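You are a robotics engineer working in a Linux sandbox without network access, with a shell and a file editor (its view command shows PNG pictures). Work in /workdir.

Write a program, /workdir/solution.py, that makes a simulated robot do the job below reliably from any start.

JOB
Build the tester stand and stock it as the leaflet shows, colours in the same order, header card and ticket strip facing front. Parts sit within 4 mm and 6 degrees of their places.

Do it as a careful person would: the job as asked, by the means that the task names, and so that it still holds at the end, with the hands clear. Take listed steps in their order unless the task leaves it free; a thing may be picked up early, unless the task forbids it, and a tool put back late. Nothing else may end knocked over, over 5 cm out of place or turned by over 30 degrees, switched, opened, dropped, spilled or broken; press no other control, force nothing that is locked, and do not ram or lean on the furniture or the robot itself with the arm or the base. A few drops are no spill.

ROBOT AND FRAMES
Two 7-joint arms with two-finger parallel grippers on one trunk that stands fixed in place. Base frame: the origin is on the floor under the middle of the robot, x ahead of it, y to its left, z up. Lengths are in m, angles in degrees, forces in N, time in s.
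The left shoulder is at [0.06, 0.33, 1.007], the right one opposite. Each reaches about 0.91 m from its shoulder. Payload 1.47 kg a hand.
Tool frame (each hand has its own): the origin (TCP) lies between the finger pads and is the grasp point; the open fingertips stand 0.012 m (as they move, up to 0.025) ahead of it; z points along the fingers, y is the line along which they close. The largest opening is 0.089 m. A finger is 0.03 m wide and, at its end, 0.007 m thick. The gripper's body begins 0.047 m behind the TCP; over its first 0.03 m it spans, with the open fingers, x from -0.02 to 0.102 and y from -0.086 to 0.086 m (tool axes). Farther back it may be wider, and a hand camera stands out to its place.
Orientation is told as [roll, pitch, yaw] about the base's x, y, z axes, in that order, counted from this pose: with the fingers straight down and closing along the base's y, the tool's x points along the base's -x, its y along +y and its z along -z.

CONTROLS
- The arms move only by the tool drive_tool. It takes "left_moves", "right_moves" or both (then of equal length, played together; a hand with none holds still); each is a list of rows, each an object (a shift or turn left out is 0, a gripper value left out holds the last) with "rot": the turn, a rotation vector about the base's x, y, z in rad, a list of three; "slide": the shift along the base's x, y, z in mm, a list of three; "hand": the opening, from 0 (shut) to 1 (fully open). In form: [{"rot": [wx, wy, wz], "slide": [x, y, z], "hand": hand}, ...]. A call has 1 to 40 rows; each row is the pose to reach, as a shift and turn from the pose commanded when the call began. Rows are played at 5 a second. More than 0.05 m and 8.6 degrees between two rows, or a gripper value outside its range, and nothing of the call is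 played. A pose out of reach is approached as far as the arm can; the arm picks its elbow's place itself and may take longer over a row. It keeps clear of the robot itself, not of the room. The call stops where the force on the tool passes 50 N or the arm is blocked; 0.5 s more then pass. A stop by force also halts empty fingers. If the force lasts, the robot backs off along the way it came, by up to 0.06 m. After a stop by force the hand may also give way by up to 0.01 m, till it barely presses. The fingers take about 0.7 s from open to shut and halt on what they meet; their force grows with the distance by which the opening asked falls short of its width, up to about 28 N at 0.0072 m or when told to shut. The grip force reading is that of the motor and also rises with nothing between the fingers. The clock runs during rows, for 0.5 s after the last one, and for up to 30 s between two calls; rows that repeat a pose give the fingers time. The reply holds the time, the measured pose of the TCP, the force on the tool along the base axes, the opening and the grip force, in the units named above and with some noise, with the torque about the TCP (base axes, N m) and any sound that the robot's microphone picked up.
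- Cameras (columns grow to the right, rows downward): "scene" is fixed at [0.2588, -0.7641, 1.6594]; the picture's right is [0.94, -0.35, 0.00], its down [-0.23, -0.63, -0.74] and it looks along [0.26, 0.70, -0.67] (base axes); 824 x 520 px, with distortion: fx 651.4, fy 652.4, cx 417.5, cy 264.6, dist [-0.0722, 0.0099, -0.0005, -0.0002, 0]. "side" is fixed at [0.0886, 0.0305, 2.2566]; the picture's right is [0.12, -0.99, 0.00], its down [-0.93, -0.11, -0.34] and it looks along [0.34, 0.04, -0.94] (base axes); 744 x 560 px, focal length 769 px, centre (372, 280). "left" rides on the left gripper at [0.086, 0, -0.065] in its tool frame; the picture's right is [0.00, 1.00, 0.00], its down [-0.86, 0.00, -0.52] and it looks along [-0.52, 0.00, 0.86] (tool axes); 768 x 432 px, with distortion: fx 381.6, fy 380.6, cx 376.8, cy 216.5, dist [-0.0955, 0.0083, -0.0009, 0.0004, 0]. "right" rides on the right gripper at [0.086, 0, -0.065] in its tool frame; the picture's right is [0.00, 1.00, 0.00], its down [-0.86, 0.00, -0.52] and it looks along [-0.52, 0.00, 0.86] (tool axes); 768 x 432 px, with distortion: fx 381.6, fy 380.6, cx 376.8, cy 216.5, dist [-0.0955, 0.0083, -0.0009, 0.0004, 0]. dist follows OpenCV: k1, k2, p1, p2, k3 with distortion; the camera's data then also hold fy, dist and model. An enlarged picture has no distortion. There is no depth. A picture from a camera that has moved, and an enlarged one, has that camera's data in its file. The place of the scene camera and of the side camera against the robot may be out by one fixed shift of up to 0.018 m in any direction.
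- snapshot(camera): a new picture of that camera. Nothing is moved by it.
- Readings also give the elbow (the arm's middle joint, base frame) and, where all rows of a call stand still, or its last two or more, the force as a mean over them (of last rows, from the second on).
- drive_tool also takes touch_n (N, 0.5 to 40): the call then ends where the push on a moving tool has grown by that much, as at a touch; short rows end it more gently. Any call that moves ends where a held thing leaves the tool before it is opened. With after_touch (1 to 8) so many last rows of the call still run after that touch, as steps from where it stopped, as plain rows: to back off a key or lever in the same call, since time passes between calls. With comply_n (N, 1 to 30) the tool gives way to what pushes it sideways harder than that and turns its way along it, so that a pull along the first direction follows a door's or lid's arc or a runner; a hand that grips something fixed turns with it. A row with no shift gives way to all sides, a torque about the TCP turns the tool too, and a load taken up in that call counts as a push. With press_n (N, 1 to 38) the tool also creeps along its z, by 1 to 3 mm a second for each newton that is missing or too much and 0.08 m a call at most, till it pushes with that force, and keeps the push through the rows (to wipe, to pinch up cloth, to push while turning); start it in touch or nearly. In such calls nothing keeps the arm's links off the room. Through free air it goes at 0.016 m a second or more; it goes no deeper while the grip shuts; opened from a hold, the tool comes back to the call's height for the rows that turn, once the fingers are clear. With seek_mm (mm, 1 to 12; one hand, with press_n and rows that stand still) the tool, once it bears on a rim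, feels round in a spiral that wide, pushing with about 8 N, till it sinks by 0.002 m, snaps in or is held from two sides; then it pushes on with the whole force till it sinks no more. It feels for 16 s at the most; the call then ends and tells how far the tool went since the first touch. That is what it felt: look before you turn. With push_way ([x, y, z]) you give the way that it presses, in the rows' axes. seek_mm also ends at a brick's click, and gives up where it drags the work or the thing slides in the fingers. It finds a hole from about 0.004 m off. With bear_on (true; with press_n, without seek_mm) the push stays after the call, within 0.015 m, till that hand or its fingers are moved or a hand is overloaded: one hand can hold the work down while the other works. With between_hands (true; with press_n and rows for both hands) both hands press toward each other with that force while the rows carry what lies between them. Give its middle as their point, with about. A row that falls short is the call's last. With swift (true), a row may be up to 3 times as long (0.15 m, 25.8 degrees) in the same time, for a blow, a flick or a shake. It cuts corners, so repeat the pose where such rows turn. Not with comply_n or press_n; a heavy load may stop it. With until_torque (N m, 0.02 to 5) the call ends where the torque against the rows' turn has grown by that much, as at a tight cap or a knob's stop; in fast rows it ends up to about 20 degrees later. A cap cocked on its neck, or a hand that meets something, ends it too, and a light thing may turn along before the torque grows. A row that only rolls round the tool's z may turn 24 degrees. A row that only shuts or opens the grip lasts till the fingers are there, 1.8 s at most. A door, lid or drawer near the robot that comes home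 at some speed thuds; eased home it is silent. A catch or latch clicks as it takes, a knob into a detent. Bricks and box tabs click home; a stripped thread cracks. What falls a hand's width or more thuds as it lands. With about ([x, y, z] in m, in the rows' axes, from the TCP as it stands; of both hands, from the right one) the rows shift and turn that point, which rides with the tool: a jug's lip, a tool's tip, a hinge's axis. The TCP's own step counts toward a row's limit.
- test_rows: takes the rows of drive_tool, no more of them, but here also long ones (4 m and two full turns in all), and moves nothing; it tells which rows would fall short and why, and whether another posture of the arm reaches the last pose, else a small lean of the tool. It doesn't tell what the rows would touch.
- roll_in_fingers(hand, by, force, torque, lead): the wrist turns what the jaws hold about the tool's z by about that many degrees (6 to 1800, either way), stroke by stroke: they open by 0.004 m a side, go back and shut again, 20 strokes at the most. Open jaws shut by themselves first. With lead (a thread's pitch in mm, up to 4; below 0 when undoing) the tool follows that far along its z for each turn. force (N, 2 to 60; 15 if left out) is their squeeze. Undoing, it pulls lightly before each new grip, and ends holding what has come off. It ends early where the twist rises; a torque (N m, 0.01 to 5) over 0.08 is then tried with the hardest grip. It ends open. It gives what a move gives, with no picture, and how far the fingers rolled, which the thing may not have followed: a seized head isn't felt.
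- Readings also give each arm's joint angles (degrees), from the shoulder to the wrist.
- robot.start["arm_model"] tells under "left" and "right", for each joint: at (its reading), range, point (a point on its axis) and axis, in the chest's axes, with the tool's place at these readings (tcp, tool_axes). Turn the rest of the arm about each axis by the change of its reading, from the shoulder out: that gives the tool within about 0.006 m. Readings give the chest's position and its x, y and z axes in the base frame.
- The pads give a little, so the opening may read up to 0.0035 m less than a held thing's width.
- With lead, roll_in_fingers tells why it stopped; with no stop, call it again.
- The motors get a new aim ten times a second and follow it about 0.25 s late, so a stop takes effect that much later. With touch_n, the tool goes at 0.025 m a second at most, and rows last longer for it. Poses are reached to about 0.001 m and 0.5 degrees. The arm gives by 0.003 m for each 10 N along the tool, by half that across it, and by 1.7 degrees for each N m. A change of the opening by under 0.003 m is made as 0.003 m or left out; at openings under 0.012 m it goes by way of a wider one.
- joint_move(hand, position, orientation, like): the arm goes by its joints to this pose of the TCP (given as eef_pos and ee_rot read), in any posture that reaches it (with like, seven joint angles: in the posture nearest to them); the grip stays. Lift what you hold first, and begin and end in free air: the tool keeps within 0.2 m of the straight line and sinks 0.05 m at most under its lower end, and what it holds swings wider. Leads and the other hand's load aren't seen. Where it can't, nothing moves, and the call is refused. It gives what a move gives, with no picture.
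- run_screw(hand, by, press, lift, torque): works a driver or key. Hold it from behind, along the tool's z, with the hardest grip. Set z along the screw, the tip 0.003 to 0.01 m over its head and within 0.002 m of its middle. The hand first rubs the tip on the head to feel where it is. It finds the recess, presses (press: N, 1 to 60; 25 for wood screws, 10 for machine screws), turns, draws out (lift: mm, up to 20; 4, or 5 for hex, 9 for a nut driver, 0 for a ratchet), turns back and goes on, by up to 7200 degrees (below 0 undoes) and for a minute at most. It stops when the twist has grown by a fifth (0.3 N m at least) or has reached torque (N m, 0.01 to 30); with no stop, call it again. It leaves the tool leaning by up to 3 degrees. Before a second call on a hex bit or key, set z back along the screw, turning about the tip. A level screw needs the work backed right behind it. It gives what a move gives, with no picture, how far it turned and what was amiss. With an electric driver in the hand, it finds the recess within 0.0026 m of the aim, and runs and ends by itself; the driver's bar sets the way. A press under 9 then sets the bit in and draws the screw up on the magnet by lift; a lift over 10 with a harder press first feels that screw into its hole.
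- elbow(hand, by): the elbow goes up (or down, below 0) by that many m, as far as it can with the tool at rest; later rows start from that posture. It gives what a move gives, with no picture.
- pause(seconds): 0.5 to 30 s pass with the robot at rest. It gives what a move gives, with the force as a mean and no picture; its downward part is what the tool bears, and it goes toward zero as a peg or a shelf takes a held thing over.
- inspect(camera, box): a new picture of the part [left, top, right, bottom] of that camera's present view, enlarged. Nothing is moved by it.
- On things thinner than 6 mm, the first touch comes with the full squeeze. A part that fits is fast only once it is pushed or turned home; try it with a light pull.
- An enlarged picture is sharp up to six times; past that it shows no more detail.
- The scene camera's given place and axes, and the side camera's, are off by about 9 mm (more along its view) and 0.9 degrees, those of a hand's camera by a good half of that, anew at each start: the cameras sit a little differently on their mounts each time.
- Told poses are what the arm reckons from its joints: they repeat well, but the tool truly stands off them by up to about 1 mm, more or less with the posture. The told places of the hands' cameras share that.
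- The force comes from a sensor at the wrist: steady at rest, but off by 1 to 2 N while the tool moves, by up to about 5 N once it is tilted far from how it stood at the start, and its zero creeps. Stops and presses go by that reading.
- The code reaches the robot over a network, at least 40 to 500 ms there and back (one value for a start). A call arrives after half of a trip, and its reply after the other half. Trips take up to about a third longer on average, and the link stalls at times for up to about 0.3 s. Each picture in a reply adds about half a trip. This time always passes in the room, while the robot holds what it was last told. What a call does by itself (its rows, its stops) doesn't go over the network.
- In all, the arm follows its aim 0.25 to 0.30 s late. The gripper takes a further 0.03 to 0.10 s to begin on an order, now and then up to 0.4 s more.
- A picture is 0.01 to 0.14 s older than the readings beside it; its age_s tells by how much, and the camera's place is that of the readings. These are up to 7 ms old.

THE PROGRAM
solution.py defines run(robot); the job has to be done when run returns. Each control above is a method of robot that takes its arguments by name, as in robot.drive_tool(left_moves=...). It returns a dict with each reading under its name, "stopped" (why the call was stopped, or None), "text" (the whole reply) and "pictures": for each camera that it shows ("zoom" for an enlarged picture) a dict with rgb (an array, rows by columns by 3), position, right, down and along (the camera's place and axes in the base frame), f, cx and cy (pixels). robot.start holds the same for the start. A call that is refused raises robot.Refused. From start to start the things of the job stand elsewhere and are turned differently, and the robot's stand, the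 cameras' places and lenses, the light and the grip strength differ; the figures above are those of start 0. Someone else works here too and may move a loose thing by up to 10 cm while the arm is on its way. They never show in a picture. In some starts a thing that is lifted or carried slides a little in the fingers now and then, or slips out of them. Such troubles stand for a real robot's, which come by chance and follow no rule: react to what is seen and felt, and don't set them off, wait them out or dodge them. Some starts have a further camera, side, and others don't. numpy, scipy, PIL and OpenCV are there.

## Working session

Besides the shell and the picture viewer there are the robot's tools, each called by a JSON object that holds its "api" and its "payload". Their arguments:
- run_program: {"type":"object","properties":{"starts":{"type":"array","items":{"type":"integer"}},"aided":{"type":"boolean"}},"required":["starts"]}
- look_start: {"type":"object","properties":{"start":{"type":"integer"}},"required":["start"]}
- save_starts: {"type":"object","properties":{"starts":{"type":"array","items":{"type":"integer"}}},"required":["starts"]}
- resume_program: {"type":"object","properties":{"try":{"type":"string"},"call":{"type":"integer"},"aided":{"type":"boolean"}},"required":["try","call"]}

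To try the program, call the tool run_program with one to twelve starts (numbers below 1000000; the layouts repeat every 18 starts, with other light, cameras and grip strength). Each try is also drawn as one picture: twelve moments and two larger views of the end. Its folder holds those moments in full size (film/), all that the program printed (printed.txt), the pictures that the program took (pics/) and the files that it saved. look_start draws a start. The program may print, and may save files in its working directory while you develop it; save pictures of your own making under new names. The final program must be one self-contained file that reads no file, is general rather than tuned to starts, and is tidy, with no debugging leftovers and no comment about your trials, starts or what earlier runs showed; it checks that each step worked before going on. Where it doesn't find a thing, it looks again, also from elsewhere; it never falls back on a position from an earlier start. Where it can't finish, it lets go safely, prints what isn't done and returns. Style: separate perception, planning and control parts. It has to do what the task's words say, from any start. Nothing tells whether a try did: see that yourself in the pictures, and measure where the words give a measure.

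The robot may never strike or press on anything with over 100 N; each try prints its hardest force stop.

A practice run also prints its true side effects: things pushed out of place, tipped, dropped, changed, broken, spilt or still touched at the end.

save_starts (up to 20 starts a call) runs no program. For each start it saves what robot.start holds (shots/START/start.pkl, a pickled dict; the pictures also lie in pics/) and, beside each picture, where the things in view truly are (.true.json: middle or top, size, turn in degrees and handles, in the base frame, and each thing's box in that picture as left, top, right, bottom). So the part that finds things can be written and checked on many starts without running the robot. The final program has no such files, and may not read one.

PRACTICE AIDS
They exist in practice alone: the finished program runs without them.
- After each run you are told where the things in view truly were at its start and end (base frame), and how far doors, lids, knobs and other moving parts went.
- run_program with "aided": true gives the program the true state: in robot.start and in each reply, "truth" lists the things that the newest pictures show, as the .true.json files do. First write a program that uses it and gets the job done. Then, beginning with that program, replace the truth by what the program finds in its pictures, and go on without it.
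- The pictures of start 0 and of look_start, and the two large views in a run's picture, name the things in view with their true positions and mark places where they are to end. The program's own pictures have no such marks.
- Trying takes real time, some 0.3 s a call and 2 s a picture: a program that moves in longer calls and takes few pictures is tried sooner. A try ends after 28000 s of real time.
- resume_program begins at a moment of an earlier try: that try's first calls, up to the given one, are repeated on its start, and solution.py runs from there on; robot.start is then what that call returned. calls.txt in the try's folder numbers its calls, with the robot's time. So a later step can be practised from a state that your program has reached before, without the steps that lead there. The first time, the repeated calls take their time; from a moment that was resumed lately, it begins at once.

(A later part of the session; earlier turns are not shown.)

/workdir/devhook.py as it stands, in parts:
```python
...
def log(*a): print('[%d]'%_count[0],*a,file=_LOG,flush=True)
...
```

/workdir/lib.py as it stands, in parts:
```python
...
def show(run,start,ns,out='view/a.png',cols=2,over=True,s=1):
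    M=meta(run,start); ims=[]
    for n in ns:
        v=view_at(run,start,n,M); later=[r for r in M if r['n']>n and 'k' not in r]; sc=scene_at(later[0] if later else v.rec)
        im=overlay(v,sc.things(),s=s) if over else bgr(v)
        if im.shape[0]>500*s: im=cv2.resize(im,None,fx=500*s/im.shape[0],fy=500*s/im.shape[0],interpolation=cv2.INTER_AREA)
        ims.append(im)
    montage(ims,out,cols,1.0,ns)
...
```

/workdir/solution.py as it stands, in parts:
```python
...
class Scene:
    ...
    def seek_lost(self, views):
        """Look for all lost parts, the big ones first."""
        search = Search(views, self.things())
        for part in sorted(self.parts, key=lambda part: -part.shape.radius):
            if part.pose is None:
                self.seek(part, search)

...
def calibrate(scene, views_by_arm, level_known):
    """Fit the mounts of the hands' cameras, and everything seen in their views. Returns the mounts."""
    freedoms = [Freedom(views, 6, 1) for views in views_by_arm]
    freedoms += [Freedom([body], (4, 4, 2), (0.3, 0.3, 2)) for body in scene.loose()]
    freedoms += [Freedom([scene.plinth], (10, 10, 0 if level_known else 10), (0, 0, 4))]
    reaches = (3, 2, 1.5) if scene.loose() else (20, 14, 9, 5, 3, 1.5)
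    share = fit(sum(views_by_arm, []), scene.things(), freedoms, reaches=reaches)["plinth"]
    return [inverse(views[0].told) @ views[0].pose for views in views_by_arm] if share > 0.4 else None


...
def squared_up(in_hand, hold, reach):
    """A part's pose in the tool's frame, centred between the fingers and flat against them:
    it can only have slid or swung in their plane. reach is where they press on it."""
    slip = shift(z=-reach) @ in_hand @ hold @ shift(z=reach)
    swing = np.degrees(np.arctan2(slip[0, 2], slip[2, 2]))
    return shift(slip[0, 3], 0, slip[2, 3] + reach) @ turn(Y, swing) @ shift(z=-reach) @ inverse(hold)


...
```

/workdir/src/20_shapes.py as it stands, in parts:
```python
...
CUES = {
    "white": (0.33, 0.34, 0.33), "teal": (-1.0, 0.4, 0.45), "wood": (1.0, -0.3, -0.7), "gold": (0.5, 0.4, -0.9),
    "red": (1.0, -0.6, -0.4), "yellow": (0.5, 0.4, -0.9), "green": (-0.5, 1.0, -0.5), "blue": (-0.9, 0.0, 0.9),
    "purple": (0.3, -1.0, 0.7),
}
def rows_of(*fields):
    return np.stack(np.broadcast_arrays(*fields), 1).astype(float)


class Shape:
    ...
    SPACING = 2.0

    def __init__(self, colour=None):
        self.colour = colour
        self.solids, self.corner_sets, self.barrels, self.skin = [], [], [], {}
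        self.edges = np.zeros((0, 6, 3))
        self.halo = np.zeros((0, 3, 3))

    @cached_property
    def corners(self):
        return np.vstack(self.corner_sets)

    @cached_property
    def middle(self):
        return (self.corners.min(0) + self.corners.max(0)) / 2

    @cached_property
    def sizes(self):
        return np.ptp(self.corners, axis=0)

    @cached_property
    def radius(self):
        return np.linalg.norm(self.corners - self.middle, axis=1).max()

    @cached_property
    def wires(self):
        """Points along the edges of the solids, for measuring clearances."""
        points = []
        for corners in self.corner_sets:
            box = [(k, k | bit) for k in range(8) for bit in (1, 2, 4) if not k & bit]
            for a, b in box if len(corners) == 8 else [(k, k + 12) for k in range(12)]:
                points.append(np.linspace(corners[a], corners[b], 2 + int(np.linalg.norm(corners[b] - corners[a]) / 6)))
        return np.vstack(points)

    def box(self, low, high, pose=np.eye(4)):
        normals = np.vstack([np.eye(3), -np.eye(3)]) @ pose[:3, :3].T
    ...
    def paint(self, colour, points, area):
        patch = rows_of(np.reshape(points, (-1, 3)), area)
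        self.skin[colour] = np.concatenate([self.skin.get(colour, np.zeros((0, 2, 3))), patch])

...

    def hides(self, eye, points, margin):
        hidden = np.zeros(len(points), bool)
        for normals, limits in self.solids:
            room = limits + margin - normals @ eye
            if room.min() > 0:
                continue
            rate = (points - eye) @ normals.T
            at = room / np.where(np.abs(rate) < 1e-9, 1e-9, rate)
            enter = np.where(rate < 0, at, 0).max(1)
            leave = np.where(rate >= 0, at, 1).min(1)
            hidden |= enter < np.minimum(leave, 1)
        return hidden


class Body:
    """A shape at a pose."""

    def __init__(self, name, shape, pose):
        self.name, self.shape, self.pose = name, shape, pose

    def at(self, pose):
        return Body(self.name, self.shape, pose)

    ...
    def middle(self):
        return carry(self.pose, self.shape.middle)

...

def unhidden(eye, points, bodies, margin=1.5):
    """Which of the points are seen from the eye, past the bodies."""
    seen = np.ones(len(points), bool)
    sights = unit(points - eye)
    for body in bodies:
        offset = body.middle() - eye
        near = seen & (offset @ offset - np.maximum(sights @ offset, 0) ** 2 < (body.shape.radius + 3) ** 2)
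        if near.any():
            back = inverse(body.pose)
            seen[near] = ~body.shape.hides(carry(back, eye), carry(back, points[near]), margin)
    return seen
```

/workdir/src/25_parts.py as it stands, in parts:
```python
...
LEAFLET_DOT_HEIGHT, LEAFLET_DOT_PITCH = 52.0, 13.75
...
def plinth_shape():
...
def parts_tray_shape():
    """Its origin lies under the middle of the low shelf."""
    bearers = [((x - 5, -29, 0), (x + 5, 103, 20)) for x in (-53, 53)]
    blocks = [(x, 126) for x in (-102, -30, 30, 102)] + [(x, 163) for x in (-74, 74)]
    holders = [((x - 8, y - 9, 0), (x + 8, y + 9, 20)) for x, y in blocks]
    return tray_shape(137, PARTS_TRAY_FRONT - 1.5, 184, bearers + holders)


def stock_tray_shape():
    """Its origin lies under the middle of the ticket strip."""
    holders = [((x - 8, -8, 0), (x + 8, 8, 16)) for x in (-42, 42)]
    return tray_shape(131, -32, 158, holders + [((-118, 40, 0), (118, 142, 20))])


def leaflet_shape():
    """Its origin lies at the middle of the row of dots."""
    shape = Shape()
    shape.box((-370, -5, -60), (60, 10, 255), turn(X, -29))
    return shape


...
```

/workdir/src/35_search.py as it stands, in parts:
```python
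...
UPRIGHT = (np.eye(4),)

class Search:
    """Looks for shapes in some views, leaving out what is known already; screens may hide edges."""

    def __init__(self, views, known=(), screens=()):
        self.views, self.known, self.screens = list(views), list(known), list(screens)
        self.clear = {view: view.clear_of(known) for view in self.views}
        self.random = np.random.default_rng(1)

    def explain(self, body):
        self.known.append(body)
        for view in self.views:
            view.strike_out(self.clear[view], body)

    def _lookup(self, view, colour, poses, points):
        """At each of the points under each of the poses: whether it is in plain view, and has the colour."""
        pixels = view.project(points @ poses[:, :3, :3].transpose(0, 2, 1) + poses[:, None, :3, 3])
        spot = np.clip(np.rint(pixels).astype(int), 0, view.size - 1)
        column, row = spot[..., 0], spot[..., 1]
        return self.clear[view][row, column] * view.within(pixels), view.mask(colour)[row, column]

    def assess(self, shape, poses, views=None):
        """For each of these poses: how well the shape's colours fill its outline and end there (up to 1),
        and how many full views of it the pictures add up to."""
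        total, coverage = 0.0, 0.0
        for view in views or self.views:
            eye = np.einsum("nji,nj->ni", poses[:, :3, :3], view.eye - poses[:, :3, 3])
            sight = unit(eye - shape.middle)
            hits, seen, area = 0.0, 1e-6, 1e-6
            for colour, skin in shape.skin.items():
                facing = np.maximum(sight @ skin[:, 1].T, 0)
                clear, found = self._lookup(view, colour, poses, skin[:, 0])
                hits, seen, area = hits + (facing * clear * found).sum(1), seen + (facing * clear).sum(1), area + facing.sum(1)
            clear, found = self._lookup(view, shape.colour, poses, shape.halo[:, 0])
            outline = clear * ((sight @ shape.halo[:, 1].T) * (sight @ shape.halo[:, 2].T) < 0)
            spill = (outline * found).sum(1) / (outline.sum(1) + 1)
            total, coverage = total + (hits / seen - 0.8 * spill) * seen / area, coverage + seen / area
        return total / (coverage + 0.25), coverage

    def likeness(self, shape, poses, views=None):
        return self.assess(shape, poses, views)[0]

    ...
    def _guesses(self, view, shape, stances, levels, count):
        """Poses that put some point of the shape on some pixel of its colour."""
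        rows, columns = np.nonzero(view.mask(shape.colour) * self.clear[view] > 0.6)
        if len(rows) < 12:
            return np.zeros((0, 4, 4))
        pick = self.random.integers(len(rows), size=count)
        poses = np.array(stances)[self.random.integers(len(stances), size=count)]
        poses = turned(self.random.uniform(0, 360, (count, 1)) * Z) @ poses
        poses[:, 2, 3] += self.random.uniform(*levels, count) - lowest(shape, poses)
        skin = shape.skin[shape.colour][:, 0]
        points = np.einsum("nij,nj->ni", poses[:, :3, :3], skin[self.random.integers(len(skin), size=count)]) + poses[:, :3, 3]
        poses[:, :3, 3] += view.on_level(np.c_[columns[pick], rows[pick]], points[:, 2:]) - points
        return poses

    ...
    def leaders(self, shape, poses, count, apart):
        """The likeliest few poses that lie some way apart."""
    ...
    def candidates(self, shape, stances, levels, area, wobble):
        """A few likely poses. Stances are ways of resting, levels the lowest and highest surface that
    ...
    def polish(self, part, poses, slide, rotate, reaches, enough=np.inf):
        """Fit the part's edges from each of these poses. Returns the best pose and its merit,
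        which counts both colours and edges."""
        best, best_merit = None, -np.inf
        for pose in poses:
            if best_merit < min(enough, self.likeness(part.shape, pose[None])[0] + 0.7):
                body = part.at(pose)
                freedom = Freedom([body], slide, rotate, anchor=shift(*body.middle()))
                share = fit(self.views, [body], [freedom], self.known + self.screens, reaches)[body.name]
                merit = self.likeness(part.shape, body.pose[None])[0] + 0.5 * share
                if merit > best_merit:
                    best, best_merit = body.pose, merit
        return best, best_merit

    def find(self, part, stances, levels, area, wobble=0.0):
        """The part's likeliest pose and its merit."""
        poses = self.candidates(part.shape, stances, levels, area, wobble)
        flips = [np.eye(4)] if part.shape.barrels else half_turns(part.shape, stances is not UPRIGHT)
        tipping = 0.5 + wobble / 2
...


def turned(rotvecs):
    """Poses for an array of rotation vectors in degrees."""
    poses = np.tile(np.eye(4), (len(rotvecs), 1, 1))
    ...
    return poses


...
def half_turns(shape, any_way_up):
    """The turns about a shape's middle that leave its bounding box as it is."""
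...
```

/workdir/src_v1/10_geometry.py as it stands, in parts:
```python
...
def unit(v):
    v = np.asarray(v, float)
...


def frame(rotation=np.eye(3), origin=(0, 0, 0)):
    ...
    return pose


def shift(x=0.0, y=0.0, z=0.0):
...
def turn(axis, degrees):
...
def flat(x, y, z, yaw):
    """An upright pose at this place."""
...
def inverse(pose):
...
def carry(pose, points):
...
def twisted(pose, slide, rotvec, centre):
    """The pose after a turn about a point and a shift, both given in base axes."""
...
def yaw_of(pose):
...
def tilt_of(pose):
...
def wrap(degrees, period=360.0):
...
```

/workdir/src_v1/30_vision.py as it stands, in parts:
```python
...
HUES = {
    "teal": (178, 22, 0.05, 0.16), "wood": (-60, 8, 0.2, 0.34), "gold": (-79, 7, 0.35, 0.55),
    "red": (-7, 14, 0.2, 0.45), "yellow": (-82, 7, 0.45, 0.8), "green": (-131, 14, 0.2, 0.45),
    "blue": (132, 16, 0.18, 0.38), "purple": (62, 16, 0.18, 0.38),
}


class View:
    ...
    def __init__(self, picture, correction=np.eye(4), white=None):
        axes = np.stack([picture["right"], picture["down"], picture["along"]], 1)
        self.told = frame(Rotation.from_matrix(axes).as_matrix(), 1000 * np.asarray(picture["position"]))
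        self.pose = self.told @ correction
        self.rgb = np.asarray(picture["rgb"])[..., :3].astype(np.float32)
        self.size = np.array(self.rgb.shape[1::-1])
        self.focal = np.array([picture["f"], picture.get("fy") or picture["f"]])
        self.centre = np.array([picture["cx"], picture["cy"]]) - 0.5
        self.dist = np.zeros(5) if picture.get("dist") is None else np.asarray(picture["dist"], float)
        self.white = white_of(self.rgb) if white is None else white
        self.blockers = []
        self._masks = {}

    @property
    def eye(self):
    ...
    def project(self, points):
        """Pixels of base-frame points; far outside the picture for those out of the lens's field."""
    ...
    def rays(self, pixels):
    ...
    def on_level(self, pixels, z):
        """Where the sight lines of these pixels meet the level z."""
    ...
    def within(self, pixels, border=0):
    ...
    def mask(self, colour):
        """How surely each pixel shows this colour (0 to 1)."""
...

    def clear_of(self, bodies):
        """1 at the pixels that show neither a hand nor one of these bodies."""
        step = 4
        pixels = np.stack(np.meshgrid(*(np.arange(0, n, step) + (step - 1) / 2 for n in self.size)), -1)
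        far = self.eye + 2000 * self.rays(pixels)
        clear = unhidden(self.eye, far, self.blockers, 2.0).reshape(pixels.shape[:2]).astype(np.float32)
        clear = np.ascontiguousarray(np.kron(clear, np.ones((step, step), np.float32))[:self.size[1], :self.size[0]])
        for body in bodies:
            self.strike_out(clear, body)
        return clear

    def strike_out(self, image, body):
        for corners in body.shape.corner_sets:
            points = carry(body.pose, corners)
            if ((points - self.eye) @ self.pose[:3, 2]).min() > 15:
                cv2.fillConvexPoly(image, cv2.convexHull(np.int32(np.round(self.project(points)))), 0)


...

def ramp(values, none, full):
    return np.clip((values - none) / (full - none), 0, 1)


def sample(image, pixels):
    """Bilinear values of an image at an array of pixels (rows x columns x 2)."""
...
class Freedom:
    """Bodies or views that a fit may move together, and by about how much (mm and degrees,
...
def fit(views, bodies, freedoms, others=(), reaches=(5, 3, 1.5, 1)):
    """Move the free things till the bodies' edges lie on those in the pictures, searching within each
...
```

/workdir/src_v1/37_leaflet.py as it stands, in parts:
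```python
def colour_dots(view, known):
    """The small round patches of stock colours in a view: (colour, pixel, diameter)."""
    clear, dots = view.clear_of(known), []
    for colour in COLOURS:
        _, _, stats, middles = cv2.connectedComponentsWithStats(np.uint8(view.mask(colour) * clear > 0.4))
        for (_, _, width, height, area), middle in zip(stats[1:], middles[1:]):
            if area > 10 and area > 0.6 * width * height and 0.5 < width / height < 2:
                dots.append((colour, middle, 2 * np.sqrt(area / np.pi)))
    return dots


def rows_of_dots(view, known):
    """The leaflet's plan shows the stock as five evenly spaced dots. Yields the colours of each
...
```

```bash
cd /workdir && cat > ed.py <<'EOF'
def sub(f,a,b):
    f='/workdir/src/'+f if '/' not in f else f
    s=open(f).read(); assert s.count(a)==1,(f,a,s.count(a)); open(f,'w').write(s.replace(a,b))
def cut(f,a,b,new):
    """replace from the start of a up to the start of b (None: the end)"""
    f='/workdir/src/'+f if '/' not in f else f
    s=open(f).read(); assert s.count(a)==1,(f,a,s.count(a)); i=s.index(a); j=len(s) if b is None else s.index(b,i+1)
    open(f,'w').write(s[:i]+new+s[j:])
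EOF
python3 - <<'EOF'
from ed import *
cut('20_shapes.py','    def hides(self','class Body','''    def first_hits(self, eye, rays, margin):
        """At what multiple of its length each ray from the eye enters the shape (infinite if it misses)."""
        hits = np.full(len(rays), np.inf)
        for normals, limits in self.solids:
            room = limits + margin - normals @ eye
            if room.min() > 0:
                continue
            rate = rays @ normals.T
            at = room / np.where(np.abs(rate) < 1e-9, 1e-9, rate)
            enter = np.where(rate <= -1e-9, at, 0).max(1)
            leave = np.where(rate > -1e-9, at, np.inf).min(1)
            hits = np.where(enter < leave, np.minimum(hits, enter), hits)
        return hits


''')
cut('20_shapes.py','def unhidden',None,'''def free_lengths(eye, sights, bodies, margin):
    """How far these sight lines (unit vectors) run from the eye before they meet one of the bodies."""
    lengths = np.full(len(sights), np.inf)
    for body in bodies:
        offset = body.middle() - eye
        near = offset @ offset - np.maximum(sights @ offset, 0) ** 2 < (body.shape.radius + 3) ** 2
        if near.any():
            back = inverse(body.pose)
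            hits = body.shape.first_hits(carry(back, eye), sights[near] @ back[:3, :3].T, margin)
            lengths[near] = np.minimum(lengths[near], hits)
    return lengths


def unhidden(eye, points, bodies, margin=1.5):
    """Which of the points are seen from the eye, past the bodies."""
    return free_lengths(eye, unit(points - eye), bodies, margin) >= np.linalg.norm(points - eye, axis=1)


''')
sub('20_shapes.py','''        self.solids, self.corner_sets, self.barrels, self.skin = [], [], [], {}
''','''        self.solids, self.corner_sets, self.barrels, self.skin = [], [], [], {}
        self.colours = set()
''')
sub('20_shapes.py','''        patch = rows_of(np.reshape(points, (-1, 3)), area)
''','''        self.colours.add(colour)
        patch = rows_of(np.reshape(points, (-1, 3)), area)
''')
sub('25_parts.py','''(60, 10, 255), turn(X, -29))
''','''(60, 10, 255), turn(X, -29))
    shape.colours.update(CUES)
''')
cut('30_vision.py','    def clear_of','    def strike_out','''    @cached_property
    def _sights(self):
        pixels = np.stack(np.meshgrid(*(np.arange(0, n, DEPTH_STEP) + (DEPTH_STEP - 1) / 2 for n in self.size)), -1)
        return unit(self.rays(pixels)).reshape(*pixels.shape[:2], 3)

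    def depth_of(self, body):
        """The distance to the body at every few pixels."""
        key = body.shape, body.pose.tobytes(), self.pose.tobytes()
        if self._depths.get(body.name, [None])[0] != key:
            margin = 2.0 if body in self.blockers else 0.5
            lengths = free_lengths(self.eye, self._sights.reshape(-1, 3), [body], margin)
            self._depths[body.name] = key, lengths.reshape(self._sights.shape[:2]).astype(np.float32)
        return self._depths[body.name][1]

    def depth_map(self, bodies):
        """At each pixel, the distance to the nearest of the hands and these bodies."""
        coarse = np.min([self.depth_of(body) for body in self.blockers + list(bodies)], 0)
        return coarse.repeat(DEPTH_STEP, 0).repeat(DEPTH_STEP, 1)[:self.size[1], :self.size[0]]

''')
sub('30_vision.py','''        self._masks = {}
''','''        self._masks, self._depths = {}, {}
''')
sub('30_vision.py','''"purple": (62, 16, 0.18, 0.38),
}
''','''"purple": (62, 16, 0.18, 0.38),
}
DEPTH_STEP = 3
''')
sub('30_vision.py','''def ramp(''','''def alike(colour, other):
    return colour == other or (colour in HUES and other in HUES and abs(wrap(HUES[colour][0] - HUES[other][0])) < 55)


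def ramp(''')
sub('37_leaflet.py','view.clear_of(known), []','np.isinf(view.depth_map(known)), []')
cut('35_search.py','class Search','    def assess','''class Search:
    """Looks for shapes in some views. Known bodies may hide them, and account for their own colours."""

    def __init__(self, views, known=()):
        self.views, self.known = list(views), list(known)
        self.random = np.random.default_rng(1)
        self._maps = {}

    def explain(self, body):
        self.known.append(body)
        self._maps.clear()

    def _open_depth(self, view, colour):
        """At each pixel, up to what distance a new thing of this colour would show."""
        if (view, colour) not in self._maps:
            depth = np.ascontiguousarray(view.depth_map(self.known))
            for body in self.known:
                if any(alike(colour, other) for other in body.shape.colours):
                    view.strike_out(depth, body)
            self._maps[view, colour] = depth
        return self._maps[view, colour]

    def _lookup(self, view, colour, poses, points):
        """At each of the points under each of the poses: whether it is in plain view, and has the colour."""
        points = points @ poses[:, :3, :3].transpose(0, 2, 1) + poses[:, None, :3, 3]
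        pixels = view.project(points)
        spot = np.clip(np.rint(pixels).astype(int), 0, view.size - 1)
        column, row = spot[..., 0], spot[..., 1]
        in_front = np.linalg.norm(points - view.eye, axis=-1) < self._open_depth(view, colour)[row, column] + 6
        return in_front & view.within(pixels), view.mask(colour)[row, column]

''')
sub('35_search.py','view.mask(shape.colour) * self.clear[view] > 0.6)','(view.mask(shape.colour) > 0.6) & (self._open_depth(view, shape.colour) > 0))')
sub('35_search.py','self.known + self.screens','self.known')
EOF
cat > src/38_scene.py <<'EOF'
# ======================================================================================
# Perception: what is known of the table
# ======================================================================================

TABLE_AREA = np.array([(200, -680), (880, 720)])
TABLE_LEVELS = (725, 755)
STILL_THERE, FOUND, SURE = 0.4, 0.6, 0.9
IN_PARTS_TRAY = {"low shelf": (0, 0), "high shelf": (0, 72), "header card": (0, 163)}


class Scene:
    """The plinth, the parts (a part's pose is None while it is lost) and the trays and leaflet round them."""

    def __init__(self):
        self.plinth = Body("plinth", plinth_shape(), None)
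        self.parts, self.built, self.fixtures = [], [], {}

    @property
    def table(self):
        return self.plinth.pose[2, 3]

    def named(self, name):
        return next(part for part in self.parts if part.name == name)

    def stand(self):
        return [self.plinth] + self.built

    def things(self, *without):
        return [body for body in [self.plinth] + self.parts if body.pose is not None and body not in without]

    def loose(self):
        return self.things(*self.stand())

    def lost(self):
        return [part for part in self.parts if part.pose is None]

    def obstacles(self, *without):
        return self.things(*without) + [body for body in self.fixtures.values() if body not in without]

    def place_of(self, part):
        """Where the part belongs, given how the parts that guide it really stand."""
        place = self.plinth.pose @ part.seat
        anchors = [(self.named(name), point) for name, point in part.anchors]
        if not anchors or any(guide not in self.built for guide, _ in anchors):
            return place
        drawn = carry(self.plinth.pose, [point for _, point in anchors])
        real = np.array([carry(guide.pose @ inverse(guide.seat), point) for guide, point in anchors])
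        angle = np.cross(unit(drawn[-1] - drawn[0]), unit(real[-1] - real[0]))[2]
        return twisted(place, (real - drawn).mean(0) * (1, 1, 0), angle * Z, drawn.mean(0))

    def release_of(self, part):
        """Where the part is to be let go."""
        return self.place_of(part) if part.poise is None else self.place_of(part) @ part.poise

    def is_home(self, part):
        """Whether the part sits in its place, well within the job's tolerances."""
        off = inverse(self.plinth.pose @ part.seat) @ part.pose
        spin = 0 if part.shape.barrels else abs(wrap(yaw_of(off), 360 / len(part.turns)))
        return np.linalg.norm(carry(off, part.shape.middle) - part.shape.middle) < 3.3 and max(tilt_of(off), spin) < 5

    def shift_stand(self, pose):
        """Put the plinth at this pose, with all that is built on it."""
        motion = pose @ inverse(self.plinth.pose)
        for body in self.stand():
            body.pose = motion @ body.pose

    def note_trays(self):
        """Place the trays by the parts that they hold."""
        guesses = []
        for name, offset in IN_PARTS_TRAY.items():
            pose = facing_robot(self.named(name).pose) @ shift(*np.negative(offset))
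            guesses.append((pose[0, 3], pose[1, 3], yaw_of(pose)))
        x, y, yaw = np.median(guesses, 0)
        self.fixtures["parts tray"] = Body("parts tray", parts_tray_shape(), flat(x, y, self.table, yaw))
        strip = facing_robot(self.named("ticket strip").pose)
        self.fixtures["stock tray"] = Body("stock tray", stock_tray_shape(), flat(*strip[:2, 3], self.table, yaw_of(strip)))

    def note_leaflet(self, view):
        """The stock's colours from left to right, if this view shows the leaflet's plan."""
        for colours, pixels in rows_of_dots(view, self.things()):
            dots = view.on_level(pixels, self.table + LEAFLET_DOT_HEIGHT)
            along = (dots[-1] - dots[0]) / 4
            if abs(np.linalg.norm(along) - LEAFLET_DOT_PITCH) < 1.5:
                pose = flat(*dots.mean(0), np.degrees(np.arctan2(along[1], along[0])))
                self.fixtures["leaflet"] = Body("leaflet", leaflet_shape(), pose)
                return colours
        return None


def facing_robot(pose):
    """The pose, or the same turned half round: whichever has its front (-y) toward the robot."""
    return pose if pose[0, 1] > 0 else pose @ turn(Z, 180)


def misfit(part, place):
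    """How far the part's corners are from where they would be at this place."""
    return carry(part.pose, part.shape.corners) - carry(place, part.shape.corners)


def stands_up(part):
    return tilt_of(part.pose) < 25


EOF
cat > src/39_measure.py <<'EOF'
def calibrate(scene, views_by_arm, level_known):
    """Fit the mounts of the hands' cameras, and everything seen in their views. Returns the mounts."""
    freedoms = [Freedom(views, 6, 1) for views in views_by_arm]
    freedoms += [Freedom([body], (4, 4, 2), (0.3, 0.3, 2)) for body in scene.loose()]
    freedoms += [Freedom([scene.plinth], (10, 10, 0 if level_known else 10), (0, 0, 4))]
    reaches = (3, 2, 1.5) if scene.loose() else (20, 14, 9, 5, 3, 1.5)
    share = fit(sum(views_by_arm, []), scene.things(), freedoms, reaches=reaches)["plinth"]
    return [inverse(views[0].told) @ views[0].pose for views in views_by_arm] if share > 0.4 else None


def leanings(part):
    """The part's pose and, for a plate that stands on edge, the same leaning either way."""
    thin = part.shape.sizes.argmin()
    if thin == 2 or part.shape.sizes[thin] > 8 or not stands_up(part):
        return [part.pose]
    return [part.pose @ turn(np.cross(np.eye(3)[thin], Z), lean) for lean in (0, 4, -4, 8, -8)]


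def confirm(scene, part, views, least=STILL_THERE, play=4.0):
    """Fit a part within some play (mm) of where it is thought to be. Returns whether it was seen there."""
    search = Search(views, scene.obstacles(part))
    slide = (play, play, 0.3 if len(views) == 1 else 1.5)
    pose, merit = search.polish(part, leanings(part), slide, (0.7, 0.7, 3), (1.5 * play, 3, 1.5), enough=1.1)
    if merit > least:
        part.pose = pose
    return merit > least


def seek(scene, part, search, area, fallen):
    """Look for a part that stands in the area or, if it may have fallen, lies there in any way."""
    pose, merit = search.find(part, UPRIGHT, (scene.table, scene.table + part.rests), area)
    if fallen:
        stances = UPRIGHT + part.falls
        options = [(pose, merit + 0.1), search.polish(part, [scene.place_of(part)], 1.5, 1.5, (3, 1.5)),
                   search.find(part, stances, (scene.table, scene.table + 22), area)]
        if max(merit for _, merit in options) < 1.15:
            pose, merit = search.find(part, stances, (scene.table, scene.table + 90), area, wobble=10)
            options.append((pose, merit - 0.05))
        pose, merit = max(options, key=lambda option: option[1])
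    if merit > FOUND:
        part.pose = levelled(part.shape, pose)
        search.explain(part)


def levelled(shape, pose):
    """The pose, or one that looks the same: a round part is spun till its y axis lies level,
    and a plain block or shelf counts as the right way up."""
    if shape.barrels and tilt_of(pose) > 3:
        across = unit(np.cross(Z, pose[:3, 2]))
        return frame(np.stack([np.cross(across, pose[:3, 2]), across, pose[:3, 2]], 1), pose[:3, 3])
    if shape.sizes.argmin() == 2 and tilt_of(pose) > 90:
        return pose @ half_turns(shape, True)[2]
    return pose


def seek_lost(scene, views, area=TABLE_AREA, fallen=False):
    """Look for all lost parts, the big ones first."""
    search = Search(views, scene.obstacles())
    for part in sorted(scene.lost(), key=lambda part: -part.shape.radius):
        seek(scene, part, search, area, fallen)


def seek_stand(scene, views):
    """Find the plinth, with whatever is built on it, where it was or elsewhere. Returns whether it was seen."""
    search, plinth = Search(views, scene.obstacles(*scene.stand())), scene.plinth
    places = [plinth.pose] + search.candidates(plinth.shape, UPRIGHT, (scene.table, scene.table), TABLE_AREA, 0)
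    best, best_share = plinth.pose, 0.0
    for pose, angle in itertools.product(places, (0, 180)):
        if best_share < 0.7:
            scene.shift_stand(pose @ turn(Z, angle))
            freedom = Freedom(scene.stand(), (8, 8, 0), (0, 0, 4), anchor=plinth.pose)
            share = np.mean(list(fit(views, scene.stand()[:6], [freedom], scene.obstacles(), (12, 7, 4, 2)).values()))
            if share > best_share:
                best, best_share = plinth.pose, share
    scene.shift_stand(best if best_share > 0.35 else places[0])
    return best_share > 0.35


def squared_up(in_hand, hold, reach):
    """A part's pose in the tool's frame, centred between the fingers and flat against them:
    it can only have slid or swung in their plane. reach is where they press on it."""
    slip = shift(z=-reach) @ in_hand @ hold @ shift(z=reach)
    swing = np.degrees(np.arctan2(slip[0, 2], slip[2, 2]))
    return shift(slip[0, 3], 0, slip[2, 3] + reach) @ turn(Y, swing) @ shift(z=-reach) @ inverse(hold)


def seek_in_hand(scene, part, views, pads):
    """Find a part that may have slid or swung between the pads (the tool's pose at their middle)."""
    slips = np.array(list(itertools.product(np.arange(-30, 31, 3), np.arange(-9, 28, 3), np.arange(-36, 37, 2))), float)
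    motions = turned(slips[:, 2:] * Y)
    motions[:, [0, 2], 3] = slips[:, :2]
    search = Search(views, scene.obstacles(part))
    best, best_merit = part.pose, -np.inf
    for pose in [part.pose] + list(search.leaders(part.shape, pads @ motions @ inverse(pads) @ part.pose, 6, 5)):
        trial = part.at(pose)
        freedoms = [Freedom([trial], (5, 0.3, 5), (0.25, 5, 0.2), anchor=pads)]
        merit = fit(views, [trial], freedoms, search.known, (6, 3, 1.5))[part.name]
        merit += 0.5 * search.likeness(part.shape, trial.pose[None])[0]
        if merit > best_merit + 0.03:
            best, best_merit = trial.pose, merit
    part.pose = best


def refit_stand(scene, views, reaches, part=None, pads=None):
    """Fit the stand and a part that is on its way to it; pads is the tool's pose at their middle while
    they hold the part. Returns the shares of the edges that match, by name."""
    stand = scene.stand()
    freedoms = [Freedom(stand, (5, 5, 0), (0, 0, 2), anchor=scene.plinth.pose)]
    freedoms += [Freedom([views[0]], 0.5, 0.1)] + [Freedom([view], 1.5, 0.3) for view in views[1:]]
    if part is not None:
        freedoms += [Freedom([scene.named(name)], (0.3, 0.3, 0.1), 0.2) for name, _ in part.anchors]
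        freedoms += [Freedom([part], 1, 1.5) if pads is None else Freedom([part], (5, 0.3, 5), (0.25, 5, 0.2), anchor=pads)]
    return fit(views, stand + [part] * (part is not None and part not in stand), freedoms, scene.things(), reaches)


def ink_on(part, view, others):
    """For the face of a plate that the view shows: whether it is the front, the share of it that
    is print, and how high on the plate that lies (0 to 1)."""
    length, thickness, height = part.shape.sizes
    front = carry(inverse(part.pose), view.eye)[1] < 0
    xs, zs = np.meshgrid(np.arange(-0.36 * length, 0.36 * length, 0.5), np.arange(3, height - 3, 0.5))
    points = carry(part.pose, np.stack([xs, np.full(xs.shape, thickness / (-2 if front else 2)), zs], -1))
    pixels = view.project(points)
    seen = view.within(pixels) & unhidden(view.eye, points.reshape(-1, 3), others + view.blockers, 3).reshape(xs.shape)
    level = np.log(cv2.GaussianBlur(sample(view.rgb, pixels).mean(2), (0, 0), 1.2) + 8)
    ground = cv2.medianBlur(np.uint8(45 * level), 51) / 45
    ink = seen & (np.abs(level - ground) > 0.25)
    return front, ink.sum() / max(seen.sum(), 1), zs[ink].mean() / height if ink.any() else 0.5


EOF
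```

```text
(no output)
```

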